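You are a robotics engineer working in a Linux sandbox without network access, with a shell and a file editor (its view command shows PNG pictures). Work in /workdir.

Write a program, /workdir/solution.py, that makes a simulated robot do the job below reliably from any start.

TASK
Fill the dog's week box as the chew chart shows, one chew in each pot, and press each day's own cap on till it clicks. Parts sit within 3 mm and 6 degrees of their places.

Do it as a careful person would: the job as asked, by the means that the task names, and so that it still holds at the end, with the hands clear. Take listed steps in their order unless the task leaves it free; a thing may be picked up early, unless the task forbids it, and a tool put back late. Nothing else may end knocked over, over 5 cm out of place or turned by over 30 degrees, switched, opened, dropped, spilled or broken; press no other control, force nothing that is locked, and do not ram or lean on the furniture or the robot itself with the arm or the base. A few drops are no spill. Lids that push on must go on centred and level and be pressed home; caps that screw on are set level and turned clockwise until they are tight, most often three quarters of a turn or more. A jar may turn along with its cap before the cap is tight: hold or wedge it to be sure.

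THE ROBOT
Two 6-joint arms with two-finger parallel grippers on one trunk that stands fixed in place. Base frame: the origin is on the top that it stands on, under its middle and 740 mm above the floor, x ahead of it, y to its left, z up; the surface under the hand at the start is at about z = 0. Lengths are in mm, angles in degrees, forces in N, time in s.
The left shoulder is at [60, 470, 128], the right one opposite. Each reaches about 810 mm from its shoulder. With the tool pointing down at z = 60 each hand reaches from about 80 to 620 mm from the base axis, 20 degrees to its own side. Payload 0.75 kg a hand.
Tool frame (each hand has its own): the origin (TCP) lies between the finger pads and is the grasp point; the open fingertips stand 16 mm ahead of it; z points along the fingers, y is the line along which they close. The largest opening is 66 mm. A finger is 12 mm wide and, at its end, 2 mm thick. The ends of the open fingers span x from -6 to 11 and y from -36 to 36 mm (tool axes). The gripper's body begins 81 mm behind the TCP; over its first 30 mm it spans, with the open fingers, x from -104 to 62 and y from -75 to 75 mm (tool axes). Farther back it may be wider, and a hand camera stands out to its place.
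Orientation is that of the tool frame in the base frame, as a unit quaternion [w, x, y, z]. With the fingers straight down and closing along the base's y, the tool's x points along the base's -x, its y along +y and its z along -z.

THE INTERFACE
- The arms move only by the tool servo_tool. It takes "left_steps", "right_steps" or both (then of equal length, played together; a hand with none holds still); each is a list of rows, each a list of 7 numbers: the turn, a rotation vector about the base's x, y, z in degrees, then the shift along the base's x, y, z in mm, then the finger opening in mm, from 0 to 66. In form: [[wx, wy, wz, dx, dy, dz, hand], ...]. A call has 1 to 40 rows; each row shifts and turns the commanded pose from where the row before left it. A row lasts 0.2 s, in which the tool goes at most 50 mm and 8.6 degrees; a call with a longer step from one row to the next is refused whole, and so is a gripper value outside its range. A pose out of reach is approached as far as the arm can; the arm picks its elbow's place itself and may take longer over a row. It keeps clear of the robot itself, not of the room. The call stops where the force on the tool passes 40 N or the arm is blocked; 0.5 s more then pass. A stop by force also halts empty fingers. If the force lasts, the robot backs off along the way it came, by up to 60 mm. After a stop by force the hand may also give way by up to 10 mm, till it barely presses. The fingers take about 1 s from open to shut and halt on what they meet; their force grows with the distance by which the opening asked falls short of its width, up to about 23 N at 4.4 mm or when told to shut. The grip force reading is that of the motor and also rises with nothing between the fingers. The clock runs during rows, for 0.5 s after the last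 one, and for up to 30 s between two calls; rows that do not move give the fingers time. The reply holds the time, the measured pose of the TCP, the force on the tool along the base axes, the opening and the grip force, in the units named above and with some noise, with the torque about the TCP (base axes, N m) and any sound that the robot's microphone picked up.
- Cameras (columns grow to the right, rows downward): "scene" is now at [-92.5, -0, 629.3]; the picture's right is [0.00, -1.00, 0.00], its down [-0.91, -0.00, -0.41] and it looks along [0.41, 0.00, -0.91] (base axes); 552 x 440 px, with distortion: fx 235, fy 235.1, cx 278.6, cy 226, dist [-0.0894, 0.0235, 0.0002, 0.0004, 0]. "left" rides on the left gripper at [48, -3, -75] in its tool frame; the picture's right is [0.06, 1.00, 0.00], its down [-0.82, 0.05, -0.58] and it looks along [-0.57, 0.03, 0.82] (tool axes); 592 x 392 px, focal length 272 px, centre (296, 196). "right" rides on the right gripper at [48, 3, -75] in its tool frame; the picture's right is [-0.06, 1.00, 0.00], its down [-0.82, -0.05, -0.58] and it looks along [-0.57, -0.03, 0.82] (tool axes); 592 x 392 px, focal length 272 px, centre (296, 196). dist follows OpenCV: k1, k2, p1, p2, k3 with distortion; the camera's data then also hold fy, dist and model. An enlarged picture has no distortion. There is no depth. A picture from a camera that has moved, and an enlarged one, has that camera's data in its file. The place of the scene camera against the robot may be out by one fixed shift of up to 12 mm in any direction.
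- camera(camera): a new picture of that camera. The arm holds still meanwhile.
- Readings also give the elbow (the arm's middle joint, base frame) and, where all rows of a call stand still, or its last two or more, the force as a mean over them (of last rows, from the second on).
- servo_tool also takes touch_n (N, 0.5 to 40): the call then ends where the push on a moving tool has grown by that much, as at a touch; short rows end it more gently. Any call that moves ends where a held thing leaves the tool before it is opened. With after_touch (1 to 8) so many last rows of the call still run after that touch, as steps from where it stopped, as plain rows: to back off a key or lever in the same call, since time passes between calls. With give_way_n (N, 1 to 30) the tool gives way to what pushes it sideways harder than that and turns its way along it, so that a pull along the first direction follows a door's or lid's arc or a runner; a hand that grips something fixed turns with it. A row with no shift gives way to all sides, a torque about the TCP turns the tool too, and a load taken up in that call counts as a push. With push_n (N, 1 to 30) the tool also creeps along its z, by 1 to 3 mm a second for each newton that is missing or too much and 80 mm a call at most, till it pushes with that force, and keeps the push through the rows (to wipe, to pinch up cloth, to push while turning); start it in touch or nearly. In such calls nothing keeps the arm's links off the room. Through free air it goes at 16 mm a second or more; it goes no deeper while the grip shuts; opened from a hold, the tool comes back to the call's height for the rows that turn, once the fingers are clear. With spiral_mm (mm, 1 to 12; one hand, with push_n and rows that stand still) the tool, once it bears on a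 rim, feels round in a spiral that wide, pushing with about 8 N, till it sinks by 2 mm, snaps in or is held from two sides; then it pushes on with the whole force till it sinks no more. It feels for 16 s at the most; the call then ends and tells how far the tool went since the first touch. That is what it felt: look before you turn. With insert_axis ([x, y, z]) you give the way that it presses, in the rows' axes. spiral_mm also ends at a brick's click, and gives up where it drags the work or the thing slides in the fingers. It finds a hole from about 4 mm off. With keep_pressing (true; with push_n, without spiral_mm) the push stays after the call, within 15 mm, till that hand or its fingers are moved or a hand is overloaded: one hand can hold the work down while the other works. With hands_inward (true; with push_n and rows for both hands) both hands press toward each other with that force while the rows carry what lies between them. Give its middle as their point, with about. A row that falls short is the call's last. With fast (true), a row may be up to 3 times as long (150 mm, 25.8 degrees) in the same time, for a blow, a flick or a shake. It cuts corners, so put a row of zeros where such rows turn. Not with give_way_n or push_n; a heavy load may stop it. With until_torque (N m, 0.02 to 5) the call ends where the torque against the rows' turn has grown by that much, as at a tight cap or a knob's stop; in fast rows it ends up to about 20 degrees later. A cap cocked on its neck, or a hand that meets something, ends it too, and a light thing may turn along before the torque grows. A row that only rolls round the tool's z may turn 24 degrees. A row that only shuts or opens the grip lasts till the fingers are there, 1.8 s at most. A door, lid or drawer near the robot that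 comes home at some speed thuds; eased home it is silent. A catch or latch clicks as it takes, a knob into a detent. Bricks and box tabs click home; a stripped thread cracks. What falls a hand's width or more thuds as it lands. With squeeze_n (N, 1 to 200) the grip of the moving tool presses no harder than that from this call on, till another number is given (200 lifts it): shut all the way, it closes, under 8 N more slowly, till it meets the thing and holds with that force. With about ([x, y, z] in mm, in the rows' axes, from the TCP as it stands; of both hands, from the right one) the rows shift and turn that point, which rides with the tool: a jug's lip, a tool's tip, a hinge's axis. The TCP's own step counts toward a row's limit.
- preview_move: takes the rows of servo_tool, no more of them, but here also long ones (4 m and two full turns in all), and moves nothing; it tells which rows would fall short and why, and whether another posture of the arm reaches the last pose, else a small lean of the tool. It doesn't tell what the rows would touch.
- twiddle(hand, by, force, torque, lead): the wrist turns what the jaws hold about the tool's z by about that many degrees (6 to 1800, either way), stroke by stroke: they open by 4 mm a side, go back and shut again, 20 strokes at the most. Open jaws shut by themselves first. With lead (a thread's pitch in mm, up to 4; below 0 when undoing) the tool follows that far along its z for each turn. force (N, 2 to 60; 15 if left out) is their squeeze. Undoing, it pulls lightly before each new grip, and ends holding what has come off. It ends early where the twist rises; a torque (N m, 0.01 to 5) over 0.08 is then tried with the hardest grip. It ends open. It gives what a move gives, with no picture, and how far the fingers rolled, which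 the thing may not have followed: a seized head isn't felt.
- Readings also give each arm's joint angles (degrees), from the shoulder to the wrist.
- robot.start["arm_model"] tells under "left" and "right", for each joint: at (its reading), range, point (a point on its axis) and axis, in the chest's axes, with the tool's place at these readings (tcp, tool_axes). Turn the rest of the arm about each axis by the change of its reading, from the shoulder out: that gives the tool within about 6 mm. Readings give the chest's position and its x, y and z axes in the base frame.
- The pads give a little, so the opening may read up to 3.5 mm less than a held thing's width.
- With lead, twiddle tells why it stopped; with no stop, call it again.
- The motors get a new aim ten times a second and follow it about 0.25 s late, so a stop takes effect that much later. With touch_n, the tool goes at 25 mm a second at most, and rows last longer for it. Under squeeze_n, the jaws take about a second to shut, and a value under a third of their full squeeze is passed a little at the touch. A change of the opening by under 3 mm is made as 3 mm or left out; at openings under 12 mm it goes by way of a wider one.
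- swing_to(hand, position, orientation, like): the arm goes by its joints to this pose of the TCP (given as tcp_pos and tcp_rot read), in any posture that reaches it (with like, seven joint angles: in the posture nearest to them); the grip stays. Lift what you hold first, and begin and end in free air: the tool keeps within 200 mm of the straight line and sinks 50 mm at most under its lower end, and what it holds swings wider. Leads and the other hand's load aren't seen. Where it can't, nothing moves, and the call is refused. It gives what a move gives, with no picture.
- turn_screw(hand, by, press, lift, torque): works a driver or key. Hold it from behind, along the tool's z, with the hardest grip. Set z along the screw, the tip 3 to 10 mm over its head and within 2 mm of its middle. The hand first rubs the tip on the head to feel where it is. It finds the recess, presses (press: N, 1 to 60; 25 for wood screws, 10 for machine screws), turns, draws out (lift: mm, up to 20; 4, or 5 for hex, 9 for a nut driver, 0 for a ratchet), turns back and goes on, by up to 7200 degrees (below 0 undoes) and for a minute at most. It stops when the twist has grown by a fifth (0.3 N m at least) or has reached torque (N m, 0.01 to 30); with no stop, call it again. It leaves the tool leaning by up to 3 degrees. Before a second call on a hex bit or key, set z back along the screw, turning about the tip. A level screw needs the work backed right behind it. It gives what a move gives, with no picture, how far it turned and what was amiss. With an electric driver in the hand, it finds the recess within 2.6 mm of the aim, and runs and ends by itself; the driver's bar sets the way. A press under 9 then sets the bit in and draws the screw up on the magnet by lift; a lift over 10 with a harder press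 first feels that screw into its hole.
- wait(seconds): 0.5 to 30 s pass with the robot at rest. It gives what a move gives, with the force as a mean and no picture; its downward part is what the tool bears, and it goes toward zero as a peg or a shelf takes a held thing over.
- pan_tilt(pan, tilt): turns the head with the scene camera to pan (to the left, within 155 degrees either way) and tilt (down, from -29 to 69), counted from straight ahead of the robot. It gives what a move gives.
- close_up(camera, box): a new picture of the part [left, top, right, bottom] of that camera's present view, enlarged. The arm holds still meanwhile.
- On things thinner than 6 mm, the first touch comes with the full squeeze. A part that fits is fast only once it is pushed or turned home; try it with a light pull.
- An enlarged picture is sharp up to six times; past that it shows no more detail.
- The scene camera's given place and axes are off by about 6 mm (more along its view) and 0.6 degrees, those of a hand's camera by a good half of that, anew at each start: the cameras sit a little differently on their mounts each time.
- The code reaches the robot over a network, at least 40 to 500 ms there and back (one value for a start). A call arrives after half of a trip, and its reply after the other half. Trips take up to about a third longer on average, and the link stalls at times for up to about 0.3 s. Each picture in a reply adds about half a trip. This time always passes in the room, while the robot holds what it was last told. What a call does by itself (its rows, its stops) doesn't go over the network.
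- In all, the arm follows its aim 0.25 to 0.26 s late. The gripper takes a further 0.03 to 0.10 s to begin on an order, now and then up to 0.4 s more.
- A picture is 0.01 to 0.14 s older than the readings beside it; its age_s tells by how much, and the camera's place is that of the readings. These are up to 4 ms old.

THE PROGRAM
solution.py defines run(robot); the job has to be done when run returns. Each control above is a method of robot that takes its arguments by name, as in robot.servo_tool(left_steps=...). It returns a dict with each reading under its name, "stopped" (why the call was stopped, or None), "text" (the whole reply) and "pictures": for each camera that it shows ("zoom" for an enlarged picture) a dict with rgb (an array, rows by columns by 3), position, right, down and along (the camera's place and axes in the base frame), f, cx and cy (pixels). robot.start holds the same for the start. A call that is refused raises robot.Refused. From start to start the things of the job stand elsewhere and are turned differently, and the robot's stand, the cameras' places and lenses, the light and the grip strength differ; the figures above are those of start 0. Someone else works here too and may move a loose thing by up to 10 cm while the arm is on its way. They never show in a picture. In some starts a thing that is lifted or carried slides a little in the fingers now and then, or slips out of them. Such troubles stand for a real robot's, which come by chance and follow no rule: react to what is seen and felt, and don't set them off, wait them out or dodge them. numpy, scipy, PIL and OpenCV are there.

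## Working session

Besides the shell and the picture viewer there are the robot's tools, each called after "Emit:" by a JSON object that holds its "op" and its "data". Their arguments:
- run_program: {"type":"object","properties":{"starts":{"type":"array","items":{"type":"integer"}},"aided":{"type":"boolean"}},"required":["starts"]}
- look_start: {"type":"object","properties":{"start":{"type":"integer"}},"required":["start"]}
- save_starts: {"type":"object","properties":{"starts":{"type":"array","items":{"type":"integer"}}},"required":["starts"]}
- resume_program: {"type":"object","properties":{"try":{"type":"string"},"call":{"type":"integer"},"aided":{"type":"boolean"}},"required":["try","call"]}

Start 0 reads:
time_s: 0.0
left_tcp_pos: [415.1, 283.3, 216.2]
left_tcp_rot: [-0.005, 0.001, 1.0, 0.004]
left_force: [-0.3, 1.0, -0.4]
left_ft_torque: [-0.05, 0.02, 0.05]
left_gripper_width: 66.0
left_grip_force: 0.0
left_joint angles: [27.8, 8.6, 0.0, 81.4, -0.1, 90.7, 27.7]
left_elbow: [152.2, 421.9, 416.0]
right_tcp_pos: [345.4, -76.9, 214.4]
right_tcp_rot: [-0.005, -0.001, 1.0, -0.006]
right_force: [-0.4, -0.8, -0.8]
right_ft_torque: [0.07, 0.03, 0.01]
right_gripper_width: 66.0
right_grip_force: 0.1
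right_joint angles: [54.0, 27.8, 0.0, 52.8, 0.1, 100.2, 53.9]
right_elbow: [173.0, -314.0, 366.1]
chest position: [-0.0, 0.0, 128.0]
chest axes: [[1.0, 0.0, 0.0], [0.0, 1.0, 0.0], [0.0, 0.0, 1.0]]
head pan, tilt: [0.0, 65.5]
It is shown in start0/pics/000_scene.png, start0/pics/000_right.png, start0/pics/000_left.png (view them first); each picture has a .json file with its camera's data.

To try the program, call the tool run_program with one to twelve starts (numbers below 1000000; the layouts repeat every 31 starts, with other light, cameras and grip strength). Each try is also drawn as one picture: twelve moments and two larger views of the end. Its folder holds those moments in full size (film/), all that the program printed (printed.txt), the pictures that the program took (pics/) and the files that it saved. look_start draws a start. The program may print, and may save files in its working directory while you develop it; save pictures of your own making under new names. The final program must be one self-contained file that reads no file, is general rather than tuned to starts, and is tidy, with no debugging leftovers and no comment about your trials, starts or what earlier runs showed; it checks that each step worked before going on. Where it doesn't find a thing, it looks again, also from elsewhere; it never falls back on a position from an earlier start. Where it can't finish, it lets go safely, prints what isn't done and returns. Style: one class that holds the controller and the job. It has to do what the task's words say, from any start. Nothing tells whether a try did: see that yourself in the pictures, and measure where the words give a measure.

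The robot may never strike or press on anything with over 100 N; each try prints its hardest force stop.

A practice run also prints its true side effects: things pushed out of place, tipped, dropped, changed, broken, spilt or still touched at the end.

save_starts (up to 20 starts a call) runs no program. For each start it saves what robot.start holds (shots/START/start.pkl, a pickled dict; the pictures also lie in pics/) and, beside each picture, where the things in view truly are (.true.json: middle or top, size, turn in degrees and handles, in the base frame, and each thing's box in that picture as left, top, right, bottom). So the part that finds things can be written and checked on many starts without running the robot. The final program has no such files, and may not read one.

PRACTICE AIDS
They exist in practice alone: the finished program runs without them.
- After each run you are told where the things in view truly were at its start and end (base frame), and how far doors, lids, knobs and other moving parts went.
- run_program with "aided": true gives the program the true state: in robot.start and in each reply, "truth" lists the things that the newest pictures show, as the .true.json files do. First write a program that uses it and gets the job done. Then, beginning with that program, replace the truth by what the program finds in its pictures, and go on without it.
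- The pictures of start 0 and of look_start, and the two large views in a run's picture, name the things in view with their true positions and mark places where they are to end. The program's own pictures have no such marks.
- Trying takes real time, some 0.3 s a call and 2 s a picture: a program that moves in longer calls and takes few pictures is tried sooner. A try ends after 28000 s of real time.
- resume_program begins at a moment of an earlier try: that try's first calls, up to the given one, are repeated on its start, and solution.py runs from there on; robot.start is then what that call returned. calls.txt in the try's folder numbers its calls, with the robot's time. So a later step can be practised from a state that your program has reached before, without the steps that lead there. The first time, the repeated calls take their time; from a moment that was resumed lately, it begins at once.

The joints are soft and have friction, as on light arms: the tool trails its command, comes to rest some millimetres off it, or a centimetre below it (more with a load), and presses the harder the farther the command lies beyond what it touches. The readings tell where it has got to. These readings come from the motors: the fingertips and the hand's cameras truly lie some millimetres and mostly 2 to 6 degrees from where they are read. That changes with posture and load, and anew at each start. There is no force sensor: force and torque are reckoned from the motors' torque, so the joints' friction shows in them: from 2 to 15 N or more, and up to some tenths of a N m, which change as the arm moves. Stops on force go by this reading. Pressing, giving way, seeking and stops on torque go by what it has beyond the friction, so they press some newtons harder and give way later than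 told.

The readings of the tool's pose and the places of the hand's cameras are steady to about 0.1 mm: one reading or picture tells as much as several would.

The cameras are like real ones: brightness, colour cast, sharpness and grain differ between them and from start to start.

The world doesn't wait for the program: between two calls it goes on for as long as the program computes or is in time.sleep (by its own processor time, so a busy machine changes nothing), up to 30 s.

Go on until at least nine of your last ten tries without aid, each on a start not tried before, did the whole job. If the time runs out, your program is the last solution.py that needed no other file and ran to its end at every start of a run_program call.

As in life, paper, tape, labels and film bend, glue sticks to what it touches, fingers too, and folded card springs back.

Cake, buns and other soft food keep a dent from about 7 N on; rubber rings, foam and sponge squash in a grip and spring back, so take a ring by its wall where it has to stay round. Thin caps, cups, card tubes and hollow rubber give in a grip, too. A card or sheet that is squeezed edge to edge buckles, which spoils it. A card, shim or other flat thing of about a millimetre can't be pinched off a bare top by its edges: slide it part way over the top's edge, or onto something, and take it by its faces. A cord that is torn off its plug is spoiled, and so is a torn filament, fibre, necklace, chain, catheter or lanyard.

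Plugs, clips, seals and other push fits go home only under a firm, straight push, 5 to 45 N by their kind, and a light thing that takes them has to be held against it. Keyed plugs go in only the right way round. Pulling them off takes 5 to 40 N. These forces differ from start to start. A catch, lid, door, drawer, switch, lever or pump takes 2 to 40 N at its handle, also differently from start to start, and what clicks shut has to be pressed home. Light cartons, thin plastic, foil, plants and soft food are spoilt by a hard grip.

```bash
cd /workdir; ls -laR . | head -50; cat start0/pics/*.json; nproc; free -g; python3 --version
```

```text
.:
total 16
drwxr-xr-x  4 agent agent 4096 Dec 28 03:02 .
drwxr-xr-x 22 root  root  4096 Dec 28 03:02 ..
drwxr-xr-x  2 agent agent 4096 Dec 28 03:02 pics
drwxr-xr-x  3 agent agent 4096 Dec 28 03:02 start0

./pics:
total 8
drwxr-xr-x 2 agent agent 4096 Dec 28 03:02 .
drwxr-xr-x 4 agent agent 4096 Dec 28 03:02 ..

./start0:
total 12
drwxr-xr-x 3 agent agent 4096 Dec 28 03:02 .
drwxr-xr-x 4 agent agent 4096 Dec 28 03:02 ..
drwxr-xr-x 2 agent agent 4096 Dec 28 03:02 pics

./start0/pics:
total 956
drwxr-xr-x 2 agent agent   4096 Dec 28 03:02 .
drwxr-xr-x 3 agent agent   4096 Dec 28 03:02 ..
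-rw-r--r-- 1 agent agent    195 Jan  1  1970 000_left.json
-rw-r--r-- 1 agent agent 284840 Jan  1  1970 000_left.png
-rw-r--r-- 1 agent agent    196 Jan  1  1970 000_right.json
-rw-r--r-- 1 agent agent 294456 Jan  1  1970 000_right.png
-rw-r--r-- 1 agent agent    264 Jan  1  1970 000_scene.json
-rw-r--r-- 1 agent agent 375270 Jan  1  1970 000_scene.png
{"position": [367.9, 280.5, 290.4], "right": [-0.0601, 0.9981, 0.0063], "down": [0.8214, 0.0458, 0.5685], "along": [0.5672, 0.0392, -0.8227], "f": 272.1, "cx": 296.0, "cy": 196.0, "age_s": 0.113}{"position": [297.2, -72.7, 289.9], "right": [0.0573, 0.9983, -0.013], "down": [0.8214, -0.0397, 0.5689], "along": [0.5674, -0.0434, -0.8223], "f": 272.1, "cx": 296.0, "cy": 196.0, "age_s": 0.111}{"position": [-92.5, -0.0, 629.3], "right": [0.0001, -1.0, 0.0], "down": [-0.9098, -0.0001, -0.415], "along": [0.415, 0.0, -0.9098], "f": 235.0, "cx": 278.6, "cy": 226.0, "fy": 235.1, "dist": [-0.0894, 0.0235, 0.0002, 0.0004, 0], "model": "radial", "age_s": 0.107}2
               total        used        free      shared  buff/cache   available
Mem:               3           0           3           0           0           3
Swap:              0           0           0
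Python 3.13.15
```

View /workdir/start0/pics/000_scene.png

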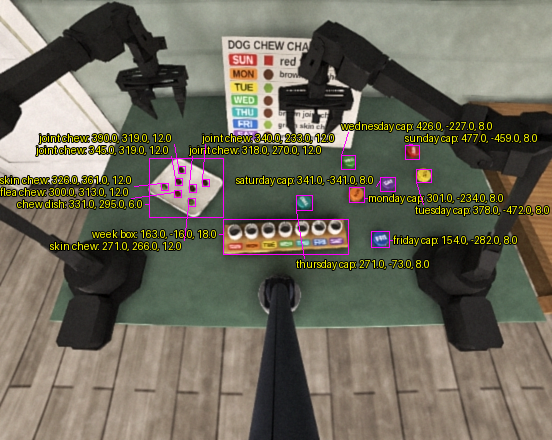

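View /workdir/start0/pics/000_right.png

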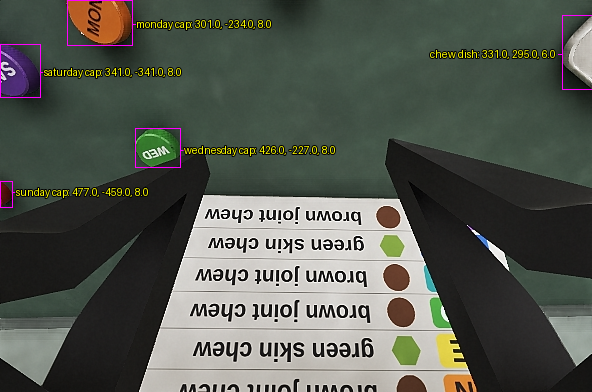

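View /workdir/start0/pics/000_left.png

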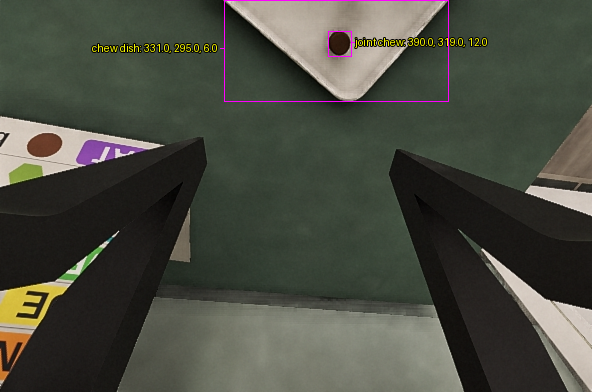

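Emit:
{"op": "save_starts", "data": {"starts": [0,1,2,3,4,5,6,7,8,9,10,11,12,13,14,15,16,17,18,19]}}

```text
shots/0: start.pkl, pics/000_scene.true.json, pics/000_right.true.json, pics/000_left.true.json
shots/1: start.pkl, pics/000_scene.true.json, pics/000_right.true.json, pics/000_left.true.json
shots/2: start.pkl, pics/000_scene.true.json, pics/000_right.true.json, pics/000_left.true.json
shots/3: start.pkl, pics/000_scene.true.json, pics/000_right.true.json, pics/000_left.true.json
shots/4: start.pkl, pics/000_scene.true.json, pics/000_right.true.json, pics/000_left.true.json
shots/5: start.pkl, pics/000_scene.true.json, pics/000_right.true.json, pics/000_left.true.json
shots/6: start.pkl, pics/000_scene.true.json, pics/000_right.true.json, pics/000_left.true.json
shots/7: start.pkl, pics/000_scene.true.json, pics/000_right.true.json, pics/000_left.true.json
shots/8: start.pkl, pics/000_scene.true.json, pics/000_right.true.json, pics/000_left.true.json
shots/9: start.pkl, pics/000_scene.true.json, pics/000_right.true.json, pics/000_left.true.json
shots/10: start.pkl, pics/000_scene.true.json, pics/000_right.true.json, pics/000_left.true.json
shots/11: start.pkl, pics/000_scene.true.json, pics/000_right.true.json, pics/000_left.true.json
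shots/12: start.pkl, pics/000_scene.true.json, pics/000_right.true.json, pics/000_left.true.json
shots/13: start.pkl, pics/000_scene.true.json, pics/000_right.true.json, pics/000_left.true.json
shots/14: start.pkl, pics/000_scene.true.json, pics/000_right.true.json, pics/000_left.true.json
shots/15: start.pkl, pics/000_scene.true.json, pics/000_right.true.json, pics/000_left.true.json
shots/16: start.pkl, pics/000_scene.true.json, pics/000_right.true.json, pics/000_left.true.json
shots/17: start.pkl, pics/000_scene.true.json, pics/000_right.true.json, pics/000_left.true.json
shots/18: start.pkl, pics/000_scene.true.json, pics/000_right.true.json, pics/000_left.true.json
shots/19: start.pkl, pics/000_scene.true.json, pics/000_right.true.json, pics/000_left.true.json
```

Emit:
{"op": "look_start", "data": {"start": 1}}

```text
time_s: 0.0
left_tcp_pos: [391.0, 290.7, 215.3]
left_tcp_rot: [-0.004, 0.0, 1.0, 0.003]
left_force: [0.1, -1.4, -1.2]
left_ft_torque: [-0.01, 0.01, 0.02]
left_gripper_width: 65.9
left_grip_force: 0.0
left_joint angles: [28.5, 3.7, 0.0, 87.9, 0.0, 89.0, 28.4]
left_elbow: [129.1, 432.1, 423.9]
right_tcp_pos: [346.6, -73.0, 213.9]
right_tcp_rot: [-0.003, -0.001, 1.0, -0.005]
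right_force: [-0.8, -0.3, -0.5]
right_ft_torque: [0.03, -0.02, 0.03]
right_gripper_width: 65.9
right_grip_force: 0.0
right_joint angles: [54.2, 28.8, 0.0, 51.4, 0.0, 100.6, 54.0]
right_elbow: [175.0, -310.8, 361.9]
chest position: [0.0, 0.0, 128.2]
chest axes: [[1.0, 0.0, 0.0], [0.0, 1.0, 0.0], [0.0, 0.0, 1.0]]
head pan, tilt: [0.7, 55.2]
pictures: runs/002_start1/pics/000_scene.png, runs/002_start1/pics/000_right.png, runs/002_start1/pics/000_left.png
```

```bash
cd /workdir; cat shots/0/pics/000_scene.true.json; echo; python3 -c "
import pickle
d=pickle.load(open('shots/0/start.pkl','rb'))
for k,v in d.items():
    if k=='pictures':
        for c,p in v.items(): print(c,{a:(b if a!='rgb' else b.shape) for a,b in p.items()})
    else: print(k,v)
"
```

```text
{"time_s": 0.0, "things": [{"name": "week box", "centre": [163.0, -16.0, 18.0], "size": [340.0, 85.0, 36.0], "yaw": -87.0, "tilt": 0, "foot_top_z": [0.0, 36.0], "box": [223, 219, 348, 254]}, {"name": "flea chew", "centre": [300.0, 313.0, 12.0], "size": [20.0, 20.0, 16.0], "yaw": -120.0, "tilt": 0, "foot_top_z": [4.0, 20.0], "box": [174, 190, 181, 197]}, {"name": "joint chew", "centre": [318.0, 270.0, 12.0], "size": [18.0, 18.0, 16.0], "yaw": -95.0, "tilt": 0, "foot_top_z": [4.0, 20.0], "box": [189, 184, 196, 192]}, {"name": "skin chew", "centre": [326.0, 361.0, 12.0], "size": [19.0, 17.0, 16.0], "yaw": -70.0, "tilt": 0, "foot_top_z": [4.0, 20.0], "box": [161, 183, 168, 190]}, {"name": "joint chew", "centre": [345.0, 319.0, 12.0], "size": [18.0, 18.0, 16.0], "yaw": -45.0, "tilt": 0, "foot_top_z": [4.0, 20.0], "box": [175, 178, 182, 185]}, {"name": "joint chew", "centre": [340.0, 233.0, 12.0], "size": [18.0, 18.0, 16.0], "yaw": -20.0, "tilt": 0, "foot_top_z": [4.0, 20.0], "box": [202, 179, 209, 186]}, {"name": "skin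 chew", "centre": [271.0, 266.0, 12.0], "size": [19.0, 17.0, 16.0], "yaw": 5.0, "tilt": 0, "foot_top_z": [4.0, 20.0], "box": [188, 198, 195, 206]}, {"name": "joint chew", "centre": [390.0, 319.0, 12.0], "size": [18.0, 18.0, 16.0], "yaw": 30.0, "tilt": 0, "foot_top_z": [4.0, 20.0], "box": [178, 166, 185, 173]}, {"name": "sunday cap", "centre": [477.0, -459.0, 8.0], "size": [43.0, 43.0, 16.0], "yaw": -14.0, "tilt": 0, "foot_top_z": [0.0, 16.0], "box": [405, 145, 419, 159]}, {"name": "monday cap", "centre": [301.0, -234.0, 8.0], "size": [43.0, 43.0, 16.0], "yaw": 150.0, "tilt": 0, "foot_top_z": [0.0, 16.0], "box": [349, 187, 364, 202]}, {"name": "tuesday cap", "centre": [378.0, -472.0, 8.0], "size": [43.0, 43.0, 16.0], "yaw": 163.0, "tilt": 0, "foot_top_z": [0.0, 16.0], "box": [416, 169, 431, 182]}, {"name": "wednesday cap", "centre": [426.0, -227.0, 8.0], "size": [43.0, 43.0, 16.0], "yaw": -75.0, "tilt": 0, "foot_top_z": [0.0, 16.0], "box": [341, 155, 355, 169]}, {"name": "thursday cap", "centre": [271.0, -73.0, 8.0], "size": [43.0, 43.0, 16.0], "yaw": 32.0, "tilt": 0, "foot_top_z": [0.0, 16.0], "box": [296, 195, 312, 210]}, {"name": "friday cap", "centre": [154.0, -282.0, 8.0], "size": [43.0, 43.0, 16.0], "yaw": -75.0, "tilt": 0, "foot_top_z": [0.0, 16.0], "box": [371, 231, 389, 247]}, {"name": "saturday cap", "centre": [341.0, -341.0, 8.0], "size": [43.0, 43.0, 16.0], "yaw": -69.0, "tilt": 0, "foot_top_z": [0.0, 16.0], "box": [380, 177, 395, 191]}, {"name": "chew dish", "centre": [331.0, 295.0, 6.0], "size": [200.0, 150.0, 12.0], "yaw": -120.0, "tilt": 0, "foot_top_z": [0.0, 12.0], "box": [149, 158, 223, 217]}]}
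stopped None
text time_s: 0.0
left_tcp_pos: [415.1, 283.3, 216.2]
left_tcp_rot: [-0.005, 0.001, 1.0, 0.004]
left_force: [-0.3, 1.0, -0.4]
left_ft_torque: [-0.05, 0.02, 0.05]
left_gripper_width: 66.0
left_grip_force: 0.0
left_joint angles: [27.8, 8.6, 0.0, 81.4, -0.1, 90.7, 27.7]
left_elbow: [152.2, 421.9, 416.0]
right_tcp_pos: [345.4, -76.9, 214.4]
right_tcp_rot: [-0.005, -0.001, 1.0, -0.006]
right_force: [-0.4, -0.8, -0.8]
right_ft_torque: [0.07, 0.03, 0.01]
right_gripper_width: 66.0
right_grip_force: 0.1
right_joint angles: [54.0, 27.8, 0.0, 52.8, 0.1, 100.2, 53.9]
right_elbow: [173.0, -314.0, 366.1]
chest position: [-0.0, 0.0, 128.0]
chest axes: [[1.0, 0.0, 0.0], [0.0, 1.0, 0.0], [0.0, 0.0, 1.0]]
head pan, tilt: [0.0, 65.5]
time_s 0.0
left_tcp_pos [415.1, 283.3, 216.2]
left_tcp_rot [-0.005, 0.001, 1.0, 0.004]
left_force [-0.3, 1.0, -0.4]
left_ft_torque [-0.05, 0.02, 0.05]
left_gripper_width 66.0
left_grip_force 0.0
left_joint angles [27.8, 8.6, 0.0, 81.4, -0.1, 90.7, 27.7]
left_elbow [152.2, 421.9, 416.0]
right_tcp_pos [345.4, -76.9, 214.4]
right_tcp_rot [-0.005, -0.001, 1.0, -0.006]
right_force [-0.4, -0.8, -0.8]
right_ft_torque [0.07, 0.03, 0.01]
right_gripper_width 66.0
right_grip_force 0.1
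right_joint angles [54.0, 27.8, 0.0, 52.8, 0.1, 100.2, 53.9]
right_elbow [173.0, -314.0, 366.1]
chest position [-0.0, 0.0, 128.0]
chest axes [[1.0, 0.0, 0.0], [0.0, 1.0, 0.0], [0.0, 0.0, 1.0]]
head pan, tilt [0.0, 65.5]
scene {'position': array([-92.5,  -0. , 629.3]), 'right': array([ 1.e-04, -1.e+00,  0.e+00]), 'down': array([-9.098e-01, -1.000e-04, -4.150e-01]), 'along': array([ 0.415 ,  0.    , -0.9098]), 'f': 235.0, 'cx': 278.6, 'cy': 226.0, 'fy': 235.1, 'dist': array([-0.0894,  0.0235,  0.0002,  0.0004,  0.    ]), 'model': 'radial', 'age_s': 0.107, 'rgb': (440, 552, 3)}
right {'position': array([297.2, -72.7, 289.9]), 'right': array([ 0.0573,  0.9983, -0.013 ]), 'down': array([ 0.8214, -0.0397,  0.5689]), 'along': array([ 0.5674, -0.0434, -0.8223]), 'f': 272.1, 'cx': 296.0, 'cy': 196.0, 'age_s': 0.111, 'rgb': (392, 592, 3)}
left {'position': array([367.9, 280.5, 290.4]), 'right': array([-0.0601,  0.9981,  0.0063]), 'down': array([0.8214, 0.0458, 0.5685]), 'along': array([ 0.5672,  0.0392, -0.8227]), 'f': 272.1, 'cx': 296.0, 'cy': 196.0, 'age_s': 0.113, 'rgb': (392, 592, 3)}
arm_model {'left': {'at': [27.78, 8.58, 0.0, 81.42, -0.06, 90.71, 27.67], 'range': [[-175.0, 175.0], [-104.0, 70.0], [0.0, 0.0], [2.0, 178.0], [-175.0, 175.0], [-105.0, 126.0], [-175.0, 175.0]], 'point': [[60.0, 470.0, -48.0], [60.0, 470.0, 0.0], [60.0, 470.0, 0.0], [151.7, 421.7, 287.8], [328.6, 328.5, 287.8], [417.1, 281.9, 287.8], [416.0, 282.6, 183.1]], 'axis': [[0.0, 0.0, -1.0], [0.466, 0.8848, 0.0], [0.0, 0.0, 0.0], [0.466, 0.8848, 0.0], [-0.8848, 0.466, 0.0], [0.466, 0.8848, 0.001], [0.0104, -0.0066, 0.9999]], 'slides': [False, False, False, False, False, False, False], 'tcp': [415.1, 283.2, 88.1], 'tool_axes': [[-1.0, 0.001, 0.0096], [0.001, 1.0, 0.0066], [-0.0096, 0.0066, -0.9999]]}, 'right':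 {'at': [53.99, 27.84, 0.0, 52.82, 0.08, 100.24, 53.89], 'range': [[-175.0, 175.0], [-104.0, 70.0], [0.0, 0.0], [2.0, 178.0], [-175.0, 175.0], [-105.0, 126.0], [-175.0, 175.0]], 'point': [[60.0, -470.0, -48.0], [60.0, -470.0, 0.0], [60.0, -470.0, 0.0], [173.3, -314.1, 237.5], [289.4, -154.4, 270.0], [347.4, -74.6, 286.2], [346.3, -75.9, 181.5]], 'axis': [[0.0, 0.0, 1.0], [-0.8089, 0.5879, 0.0], [0.0, 0.0, 0.0], [-0.8089, 0.5879, 0.0], [0.5801, 0.7982, 0.1623], [-0.8091, 0.5877, 0.0015], [-0.0104, -0.0118, -0.9999]], 'slides': [False, False, False, False, False, False, False], 'tcp': [345.4, -77.0, 86.5], 'tool_axes': [[-1.0, -0.0011, 0.0096], [-0.0013, 0.9999, -0.0118], [-0.0096, -0.0118, -0.9999]]}}
```

Emit:
{"op": "save_starts", "data": {"starts": [20,21,22,23,24,25,26,27,28,29,30]}}

```text
shots/20: start.pkl, pics/000_scene.true.json, pics/000_right.true.json, pics/000_left.true.json
shots/21: start.pkl, pics/000_scene.true.json, pics/000_right.true.json, pics/000_left.true.json
shots/22: start.pkl, pics/000_scene.true.json, pics/000_right.true.json, pics/000_left.true.json
shots/23: start.pkl, pics/000_scene.true.json, pics/000_right.true.json, pics/000_left.true.json
shots/24: start.pkl, pics/000_scene.true.json, pics/000_right.true.json, pics/000_left.true.json
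shots/25: start.pkl, pics/000_scene.true.json, pics/000_right.true.json, pics/000_left.true.json
shots/26: start.pkl, pics/000_scene.true.json, pics/000_right.true.json, pics/000_left.true.json
shots/27: start.pkl, pics/000_scene.true.json, pics/000_right.true.json, pics/000_left.true.json
shots/28: start.pkl, pics/000_scene.true.json, pics/000_right.true.json, pics/000_left.true.json
shots/29: start.pkl, pics/000_scene.true.json, pics/000_right.true.json, pics/000_left.true.json
shots/30: start.pkl, pics/000_scene.true.json, pics/000_right.true.json, pics/000_left.true.json
```

View /workdir/runs/002_start1/pics/000_scene.png

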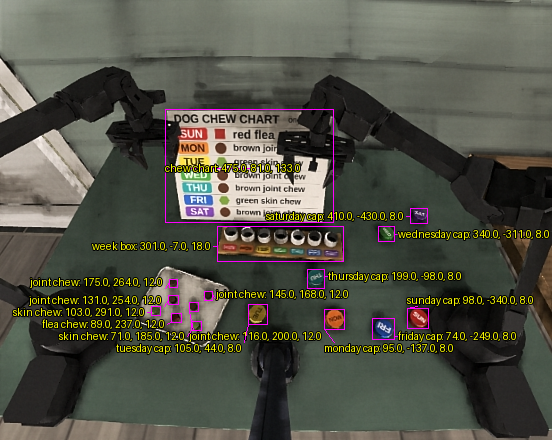

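```bash
cd /workdir; mkdir -p dev; cat > dev/overview.py <<'E'
import pickle, json, numpy as np, cv2
ims=[]
for s in range(31):
    d=pickle.load(open(f'shots/{s}/start.pkl','rb'))
    im=d['pictures']['scene']['rgb'][:,:,::-1].copy()
    cv2.putText(im,str(s),(5,25),0,0.9,(0,255,255),2)
    ims.append(im)
    T={}
    for c in ('scene','left','right'):
        for t in json.load(open(f'shots/{s}/pics/000_{c}.true.json'))['things']:
            T[(t['name'],tuple(t['centre']))]=t
    print('---',s,d['head pan, tilt'],d['pictures']['scene']['position'],d['left_tcp_pos'],d['right_tcp_pos'],d['chest position'])
    for t in T.values():
        if t['name'] in('week box','chew dish','chew chart') or ('cap' not in t['name'] and 'chew' not in t['name']): print('  ',t['name'],t['centre'],t['size'],t['yaw'],t['tilt'])
    print('   chews',[(t['name'][:4],t['centre'][:2]) for t in T.values() if t['name'].endswith('chew')].__len__(), sorted(t['name'][:4] for t in T.values() if t['name'].endswith('chew')))
    print('   caps',[(t['name'][:3],[int(x) for x in t['centre']]) for t in T.values() if t['name'].endswith('cap')])
while len(ims)%9: ims.append(np.zeros_like(ims[0]))
for k in range(0,len(ims),9):
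    cv2.imwrite(f'dev/ov{k//9}.png',np.vstack([np.hstack(ims[k+i*3:k+i*3+3]) for i in range(3)]))
E
python3 dev/overview.py
```

```text
--- 0 [0.0, 65.5] [-92.5  -0.  629.3] [415.1, 283.3, 216.2] [345.4, -76.9, 214.4] [-0.0, 0.0, 128.0]
   week box [163.0, -16.0, 18.0] [340.0, 85.0, 36.0] -87.0 0
   chew dish [331.0, 295.0, 6.0] [200.0, 150.0, 12.0] -120.0 0
   chews 7 ['flea', 'join', 'join', 'join', 'join', 'skin', 'skin']
   caps [('sun', [477, -459, 8]), ('mon', [301, -234, 8]), ('tue', [378, -472, 8]), ('wed', [426, -227, 8]), ('thu', [271, -73, 8]), ('fri', [154, -282, 8]), ('sat', [341, -341, 8])]
--- 1 [0.7, 55.2] [-78.    0.9 642.7] [391.0, 290.7, 215.3] [346.6, -73.0, 213.9] [0.0, 0.0, 128.2]
   week box [301.0, -7.0, 18.0] [340.0, 85.0, 36.0] -93.0 0
   chew chart [475.0, 81.0, 133.0] [420.0, 193.0, 265.0] -90.0 0
   chews 7 ['flea', 'join', 'join', 'join', 'join', 'skin', 'skin']
   caps [('sun', [98, -340, 8]), ('mon', [95, -137, 8]), ('tue', [105, 44, 8]), ('wed', [340, -311, 8]), ('thu', [199, -98, 8]), ('fri', [74, -249, 8]), ('sat', [410, -430, 8])]
--- 2 [-12.7, 64.7] [-93.  -15.1 630.1] [345.1, 80.3, 214.3] [346.3, -234.9, 262.9] [0.0, -0.1, 127.9]
   week box [272.0, -44.0, 18.0] [340.0, 85.0, 36.0] -69.0 0
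   chew dish [292.0, 289.0, 6.0] [200.0, 150.0, 12.0] -122.0 0
   chews 7 ['flea', 'join', 'join', 'join', 'join', 'skin', 'skin']
   caps [('sun', [188, -522, 8]), ('mon', [350, -326, 8]), ('tue', [228, -296, 8]), ('wed', [466, -437, 8]), ('thu', [354, -430, 8]), ('fri', [424, -132, 8]), ('sat', [87, -340, 8])]
--- 3 [4.3, 50.9] [-72.8   6.5 649. ] [396.8, 395.7, 267.5] [289.3, -12.5, 212.4] [0.1, 0.2, 128.0]
   week box [299.0, 76.0, 18.0] [340.0, 85.0, 36.0] -89.0 0
   chew dish [264.0, 449.0, 6.0] [200.0, 150.0, 12.0] -79.0 0
   chews 7 ['flea', 'join', 'join', 'join', 'join', 'skin', 'skin']
   caps [('sun', [316, -238, 8]), ('mon', [263, -339, 8]), ('tue', [425, 31, 8]), ('wed', [585, -221, 8]), ('thu', [142, -111, 8]), ('fri', [489, -135, 8]), ('sat', [154, 23, 8])]
--- 4 [-8.4, 61.7] [-87.7 -10.7 633.9] [313.9, 164.7, 282.2] [278.7, -79.5, 272.8] [-0.1, 0.2, 128.0]
   week box [337.0, -49.0, 18.0] [340.0, 85.0, 36.0] -89.0 0
   chew dish [233.0, 290.0, 6.0] [200.0, 150.0, 12.0] -58.0 0
   chews 7 ['flea', 'join', 'join', 'join', 'join', 'skin', 'skin']
   caps [('sun', [439, -101, 8]), ('mon', [212, -114, 8]), ('tue', [212, -446, 8]), ('wed', [586, -386, 8]), ('thu', [44, -187, 8]), ('fri', [200, -216, 8]), ('sat', [215, -37, 8])]
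--- 5 [8.4, 65.0] [-92.6  10.  629.8] [295.8, 195.2, 300.9] [346.6, -73.4, 214.2] [-0.0, -0.1, 127.9]
   week box [357.0, 13.0, 18.0] [340.0, 85.0, 36.0] 94.0 0
   chew chart [607.0, 28.0, 133.0] [420.0, 193.0, 265.0] -95.0 0
   chews 7 ['flea', 'join', 'join', 'join', 'join', 'skin', 'skin']
   caps [('sun', [210, 78, 8]), ('mon', [363, -216, 8]), ('tue', [36, -165, 8]), ('wed', [234, -98, 8]), ('thu', [156, -111, 8]), ('fri', [488, -258, 8]), ('sat', [310, -319, 8])]
--- 6 [3.2, 68.8] [-97.7   3.5 625.5] [343.1, 462.7, 301.3] [395.7, -470.1, 204.6] [0.1, -0.1, 128.0]
   week box [273.0, 35.0, 18.0] [340.0, 85.0, 36.0] -90.0 0
   chew dish [272.0, 366.0, 6.0] [200.0, 150.0, 12.0] -87.0 0
   chews 7 ['flea', 'join', 'join', 'join', 'join', 'skin', 'skin']
   caps [('sun', [381, -234, 8]), ('mon', [94, -20, 8]), ('tue', [387, -331, 8]), ('wed', [222, -205, 8]), ('thu', [161, 114, 8]), ('fri', [376, 40, 8]), ('sat', [137, -217, 8])]
--- 7 [-7.0, 61.4] [-86.9  -8.9 634.4] [339.1, 103.5, 214.7] [322.7, -145.1, 215.9] [0.3, 0.0, 128.1]
   week box [252.0, -60.0, 18.0] [340.0, 85.0, 36.0] 80.0 0
   chew chart [536.0, -85.0, 133.0] [420.0, 193.0, 265.0] -89.0 0
   chews 7 ['flea', 'join', 'join', 'join', 'join', 'skin', 'skin']
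   caps [('sun', [412, -552, 8]), ('mon', [435, -429, 8]), ('tue', [115, -66, 8]), ('wed', [285, -420, 8]), ('thu', [382, -195, 8]), ('fri', [385, -89, 8]), ('sat', [79, -299, 8])]
--- 8 [1.1, 56.1] [-79.2   1.6 641.4] [339.3, 104.1, 215.5] [331.2, -124.1, 236.9] [-0.0, 0.0, 128.3]
   week box [284.0, -73.0, 18.0] [340.0, 85.0, 36.0] -95.0 0
   chew dish [261.0, 235.0, 6.0] [200.0, 150.0, 12.0] -72.0 0
   chews 7 ['flea', 'join', 'join', 'join', 'join', 'skin', 'skin']
   caps [('sun', [159, 56, 8]), ('mon', [405, -116, 8]), ('tue', [269, -340, 8]), ('wed', [407, -248, 8]), ('thu', [111, -251, 8]), ('fri', [479, -396, 8]), ('sat', [161, -90, 8])]
--- 9 [-5.2, 58.8] [-83.   -7.  637.8] [328.1, 134.2, 214.8] [378.0, -247.6, 215.7] [0.2, -0.0, 128.0]
   week box [356.0, -30.0, 18.0] [340.0, 85.0, 36.0] -94.0 0
   chew chart [582.0, -183.0, 133.0] [420.0, 193.0, 265.0] -92.0 0
   chews 7 ['flea', 'join', 'join', 'join', 'join', 'skin', 'skin']
   caps [('sun', [227, -47, 8]), ('mon', [147, -192, 8]), ('tue', [365, -258, 8]), ('wed', [190, -427, 8]), ('thu', [393, -465, 8]), ('fri', [305, -410, 8]), ('sat', [173, -354, 8])]
--- 10 [-16.6, 66.3] [-96.5 -18.9 628.3] [290.1, 4.8, 214.4] [376.3, -403.9, 310.0] [-0.2, -0.0, 128.0]
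   week box [411.0, -59.0, 18.0] [340.0, 85.0, 36.0] -89.0 0
   chew dish [202.0, 141.0, 6.0] [200.0, 150.0, 12.0] -83.0 0
   chews 7 ['flea', 'join', 'join', 'join', 'join', 'skin', 'skin']
   caps [('sun', [47, -116, 8]), ('mon', [163, -307, 8]), ('tue', [254, -82, 8]), ('wed', [504, -319, 8]), ('thu', [357, -432, 8]), ('fri', [321, -100, 8]), ('sat', [317, -218, 8])]
--- 11 [11.4, 55.7] [-80.2  16.1 642. ] [315.3, 365.8, 238.5] [395.7, -470.1, 204.5] [-0.1, 0.1, 128.2]
   week box [283.0, 198.0, 18.0] [340.0, 85.0, 36.0] 171.0 0
   chew dish [329.0, 458.0, 6.0] [200.0, 150.0, 12.0] -73.0 0
   chews 7 ['flea', 'join', 'join', 'join', 'join', 'skin', 'skin']
   caps [('sun', [328, -237, 8]), ('mon', [257, -157, 8]), ('tue', [244, 14, 8]), ('wed', [93, -246, 8]), ('thu', [417, 50, 8]), ('fri', [566, -200, 8]), ('sat', [461, -102, 8])]
--- 12 [5.3, 52.0] [-74.2   8.  647.5] [345.7, 76.6, 214.1] [318.1, -156.5, 271.7] [0.1, 0.0, 127.9]
   week box [394.0, -124.0, 18.0] [340.0, 85.0, 36.0] 86.0 0
   chew chart [622.0, -21.0, 133.0] [420.0, 193.0, 265.0] -88.0 0
   chews 7 ['flea', 'join', 'join', 'join', 'join', 'skin', 'skin']
   caps [('sun', [245, -48, 8]), ('mon', [591, -301, 8]), ('tue', [255, -193, 8]), ('wed', [434, -351, 8]), ('thu', [256, -342, 8]), ('fri', [182, -132, 8]), ('sat', [104, -342, 8])]
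--- 13 [-5.0, 62.8] [-88.7  -6.2 632.4] [343.4, 88.1, 214.6] [352.4, -225.4, 216.5] [-0.1, 0.1, 127.8]
   week box [332.0, -46.0, 18.0] [340.0, 85.0, 36.0] 101.0 0
   chew chart [591.0, 30.0, 133.0] [420.0, 193.0, 265.0] -105.0 0
   chews 7 ['flea', 'join', 'join', 'join', 'join', 'skin', 'skin']
   caps [('sun', [29, -336, 8]), ('mon', [202, -363, 8]), ('tue', [175, -113, 8]), ('wed', [486, -404, 8]), ('thu', [276, -318, 8]), ('fri', [347, -302, 8]), ('sat', [387, -460, 8])]
--- 14 [-6.1, 52.8] [-75.4  -9.1 646.2] [360.0, 214.1, 215.0] [336.8, -108.3, 214.2] [0.2, -0.1, 128.1]
   week box [328.0, -33.0, 18.0] [340.0, 85.0, 36.0] -93.0 0
   chew dish [237.0, 285.0, 6.0] [200.0, 150.0, 12.0] -118.0 0
   chews 7 ['flea', 'join', 'join', 'join', 'join', 'skin', 'skin']
   caps [('sun', [461, 0, 8]), ('mon', [248, -414, 8]), ('tue', [329, -371, 8]), ('wed', [402, -324, 8]), ('thu', [163, -22, 8]), ('fri', [459, -138, 8]), ('sat', [301, -267, 8])]
--- 15 [-15.7, 56.9] [-83.1 -21.7 640.4] [369.5, 196.6, 216.2] [322.2, -148.3, 274.3] [-0.1, -0.1, 127.9]
   week box [330.0, -37.0, 18.0] [340.0, 85.0, 36.0] 91.0 0
   chew dish [207.0, 280.0, 6.0] [200.0, 150.0, 12.0] -81.0 0
   chews 7 ['flea', 'join', 'join', 'join', 'join', 'skin', 'skin']
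   caps [('sun', [206, 64, 8]), ('mon', [290, -381, 8]), ('tue', [169, -374, 8]), ('wed', [167, -558, 8]), ('thu', [170, -37, 8]), ('fri', [580, -309, 8]), ('sat', [184, -126, 8])]
--- 16 [-2.9, 60.8] [-85.7  -3.8 635.1] [377.7, 179.9, 215.4] [328.2, -132.9, 214.8] [0.0, -0.0, 128.1]
   week box [327.0, -28.0, 18.0] [340.0, 85.0, 36.0] -89.0 0
   chew chart [595.0, 81.0, 133.0] [420.0, 193.0, 265.0] -84.0 0
   chews 7 ['flea', 'join', 'join', 'join', 'join', 'skin', 'skin']
   caps [('sun', [183, -153, 8]), ('mon', [465, -220, 8]), ('tue', [204, 32, 8]), ('wed', [241, -441, 8]), ('thu', [545, -404, 8]), ('fri', [450, -435, 8]), ('sat', [221, -276, 8])]
--- 17 [-13.0, 54.7] [-79.4 -18.6 643.4] [338.8, 104.8, 215.5] [301.7, -185.6, 266.4] [0.0, 0.0, 128.1]
   week box [321.0, -88.0, 18.0] [340.0, 85.0, 36.0] 96.0 0
   chew dish [197.0, 227.0, 6.0] [200.0, 150.0, 12.0] -94.0 0
   chews 7 ['flea', 'join', 'join', 'join', 'join', 'skin', 'skin']
   caps [('sun', [362, -354, 8]), ('mon', [440, -346, 8]), ('tue', [88, -305, 8]), ('wed', [275, -543, 8]), ('thu', [215, -58, 8]), ('fri', [196, -373, 8]), ('sat', [185, -156, 8])]
--- 18 [3.3, 52.9] [-75.2   4.9 646. ] [283.6, 213.0, 285.5] [278.0, -83.3, 258.5] [0.1, 0.1, 127.9]
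   week box [301.0, 60.0, 18.0] [340.0, 85.0, 36.0] -83.0 0
   chew dish [276.0, 390.0, 6.0] [200.0, 150.0, 12.0] -77.0 0
   chews 7 ['flea', 'join', 'join', 'join', 'join', 'skin', 'skin']
   caps [('sun', [324, -173, 8]), ('mon', [522, -326, 8]), ('tue', [85, -231, 8]), ('wed', [328, -374, 8]), ('thu', [530, -198, 8]), ('fri', [412, -216, 8]), ('sat', [306, -275, 8])]
--- 19 [7.0, 59.5] [-84.2   9.3 636.8] [369.6, 197.2, 215.7] [351.6, -45.0, 212.9] [0.0, -0.1, 128.1]
   week box [325.0, 7.0, 18.0] [340.0, 85.0, 36.0] -91.0 0
   chew dish [349.0, 360.0, 6.0] [200.0, 150.0, 12.0] -116.0 0
   chews 7 ['flea', 'join', 'join', 'join', 'join', 'skin', 'skin']
   caps [('sun', [63, -167, 8]), ('mon', [367, -247, 8]), ('tue', [469, -295, 8]), ('wed', [193, 60, 8]), ('thu', [447, -147, 8]), ('fri', [291, -290, 8]), ('sat', [155, -107, 8])]
--- 20 [-10.0, 59.9] [-85.4 -13.1 636.2] [326.1, 138.7, 272.3] [303.5, -182.7, 252.1] [-0.0, 0.1, 127.9]
   week box [254.0, -36.0, 18.0] [340.0, 85.0, 36.0] 159.0 0
   chew chart [588.0, 39.0, 133.0] [420.0, 193.0, 265.0] -94.0 0
   chews 7 ['flea', 'join', 'join', 'join', 'join', 'skin', 'skin']
   caps [('sun', [270, -475, 8]), ('mon', [414, -202, 8]), ('tue', [122, -277, 8]), ('wed', [307, -573, 8]), ('thu', [225, -377, 8]), ('fri', [364, -310, 8]), ('sat', [504, -442, 8])]
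--- 21 [-9.7, 58.6] [-83.6 -13.1 637.9] [334.4, 116.4, 215.7] [318.4, -155.0, 269.9] [-0.0, -0.2, 127.8]
   week box [337.0, -78.0, 18.0] [340.0, 85.0, 36.0] 97.0 0
   chew dish [318.0, 279.0, 6.0] [200.0, 150.0, 12.0] -64.0 0
   chews 7 ['flea', 'join', 'join', 'join', 'join', 'skin', 'skin']
   caps [('sun', [392, -329, 8]), ('mon', [498, -408, 8]), ('tue', [133, -15, 8]), ('wed', [276, -380, 8]), ('thu', [216, -81, 8]), ('fri', [191, -366, 8]), ('sat', [294, -542, 8])]
--- 22 [0.1, 58.1] [-8.180e+01  1.000e-01  6.386e+02] [310.3, 281.6, 305.8] [283.0, -61.8, 237.4] [-0.0, 0.0, 128.0]
   week box [300.0, 67.0, 18.0] [340.0, 85.0, 36.0] -83.0 0
   chew chart [542.0, -15.0, 133.0] [420.0, 193.0, 265.0] -77.0 0
   chews 7 ['flea', 'join', 'join', 'join', 'join', 'skin', 'skin']
   caps [('sun', [349, -215, 8]), ('mon', [283, -324, 8]), ('tue', [193, -424, 8]), ('wed', [158, -225, 8]), ('thu', [266, -173, 8]), ('fri', [77, -43, 8]), ('sat', [172, 1, 8])]
--- 23 [-3.8, 49.7] [-71.3  -5.8 650.9] [338.1, 105.9, 214.0] [334.2, -117.7, 213.7] [0.1, -0.1, 128.0]
   week box [325.0, -38.0, 18.0] [340.0, 85.0, 36.0] -93.0 0
   chew chart [581.0, 54.0, 133.0] [420.0, 193.0, 265.0] -98.0 0
   chews 7 ['flea', 'join', 'join', 'join', 'join', 'skin', 'skin']
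   caps [('sun', [150, -69, 8]), ('mon', [452, -247, 8]), ('tue', [178, -185, 8]), ('wed', [395, -474, 8]), ('thu', [291, -265, 8]), ('fri', [130, -317, 8]), ('sat', [454, -356, 8])]
--- 24 [-1.5, 65.0] [-91.8  -1.8 629.8] [279.2, 79.0, 274.9] [360.0, -213.3, 236.4] [-0.1, -0.0, 128.1]
   week box [313.0, -17.0, 18.0] [340.0, 85.0, 36.0] -104.0 0
   chew chart [539.0, -25.0, 133.0] [420.0, 193.0, 265.0] -94.0 0
   chews 7 ['flea', 'join', 'join', 'join', 'join', 'skin', 'skin']
   caps [('sun', [323, -236, 8]), ('mon', [296, -346, 8]), ('tue', [56, -261, 8]), ('wed', [190, -375, 8]), ('thu', [386, -325, 8]), ('fri', [389, -402, 8]), ('sat', [108, -26, 8])]
--- 25 [-17.6, 57.6] [-84.7 -23.9 639.3] [336.5, 110.9, 214.6] [320.3, -150.8, 215.2] [-0.0, 0.1, 128.0]
   week box [336.0, -32.0, 18.0] [340.0, 85.0, 36.0] -91.0 0
   chew chart [559.0, 45.0, 133.0] [420.0, 193.0, 265.0] -107.0 0
   chews 7 ['flea', 'join', 'join', 'join', 'join', 'skin', 'skin']
   caps [('sun', [259, -504, 8]), ('mon', [236, -272, 8]), ('tue', [181, -33, 8]), ('wed', [377, -396, 8]), ('thu', [243, -138, 8]), ('fri', [372, -276, 8]), ('sat', [80, -89, 8])]
--- 26 [1.4, 53.4] [-75.6   2.2 645.3] [321.8, 149.3, 255.2] [333.0, -123.0, 259.0] [-0.0, -0.1, 128.0]
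   week box [328.0, -15.0, 18.0] [340.0, 85.0, 36.0] 124.0 0
   chew dish [272.0, 280.0, 6.0] [200.0, 150.0, 12.0] -86.0 0
   chews 7 ['flea', 'join', 'join', 'join', 'join', 'skin', 'skin']
   caps [('sun', [347, -274, 8]), ('mon', [296, -438, 8]), ('tue', [314, -352, 8]), ('wed', [503, -250, 8]), ('thu', [115, -152, 8]), ('fri', [382, -427, 8]), ('sat', [208, -385, 8])]
--- 27 [-11.8, 55.9] [-80.6 -16.6 641.7] [328.5, 131.7, 215.5] [322.7, -145.5, 215.5] [0.1, -0.1, 128.0]
   week box [321.0, -81.0, 18.0] [340.0, 85.0, 36.0] -84.0 0
   chew dish [209.0, 244.0, 6.0] [200.0, 150.0, 12.0] -124.0 0
   chews 7 ['flea', 'join', 'join', 'join', 'join', 'skin', 'skin']
   caps [('sun', [272, -333, 8]), ('mon', [172, -119, 8]), ('tue', [170, -312, 8]), ('wed', [488, -344, 8]), ('thu', [443, -258, 8]), ('fri', [82, -150, 8]), ('sat', [447, -512, 8])]
--- 28 [-8.2, 67.4] [-96.   -9.2 627.1] [332.7, 122.0, 215.0] [330.6, -127.1, 260.5] [0.1, -0.0, 128.0]
   week box [330.0, -23.0, 18.0] [340.0, 85.0, 36.0] -89.0 0
   chew dish [217.0, 287.0, 6.0] [200.0, 150.0, 12.0] -116.0 0
   chews 7 ['flea', 'join', 'join', 'join', 'join', 'skin', 'skin']
   caps [('sun', [204, 53, 8]), ('mon', [430, -451, 8]), ('tue', [330, -295, 8]), ('wed', [75, -298, 8]), ('thu', [232, -215, 8]), ('fri', [457, -210, 8]), ('sat', [59, -159, 8])]
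--- 29 [1.4, 52.9] [-75.1   2.  646. ] [337.8, 107.6, 215.3] [262.6, -122.0, 216.2] [0.1, -0.1, 127.9]
   week box [352.0, -33.0, 18.0] [340.0, 85.0, 36.0] -80.0 0
   chew chart [585.0, 29.0, 133.0] [420.0, 193.0, 265.0] -93.0 0
   chews 7 ['flea', 'join', 'join', 'join', 'join', 'skin', 'skin']
   caps [('sun', [436, -297, 8]), ('mon', [278, -388, 8]), ('tue', [227, 74, 8]), ('wed', [206, -191, 8]), ('thu', [253, -308, 8]), ('fri', [180, -354, 8]), ('sat', [171, -70, 8])]
--- 30 [-1.5, 62.8] [-88.4  -1.8 632.5] [354.7, 222.2, 237.4] [341.7, -93.4, 235.8] [0.2, 0.1, 128.1]
   week box [340.0, 26.0, 18.0] [340.0, 85.0, 36.0] -87.0 0
   chew dish [253.0, 362.0, 6.0] [200.0, 150.0, 12.0] -88.0 0
   chews 7 ['flea', 'join', 'join', 'join', 'join', 'skin', 'skin']
   caps [('sun', [444, 57, 8]), ('mon', [549, -288, 8]), ('tue', [32, -191, 8]), ('wed', [280, -468, 8]), ('thu', [212, -39, 8]), ('fri', [355, -218, 8]), ('sat', [158, -286, 8])]
```

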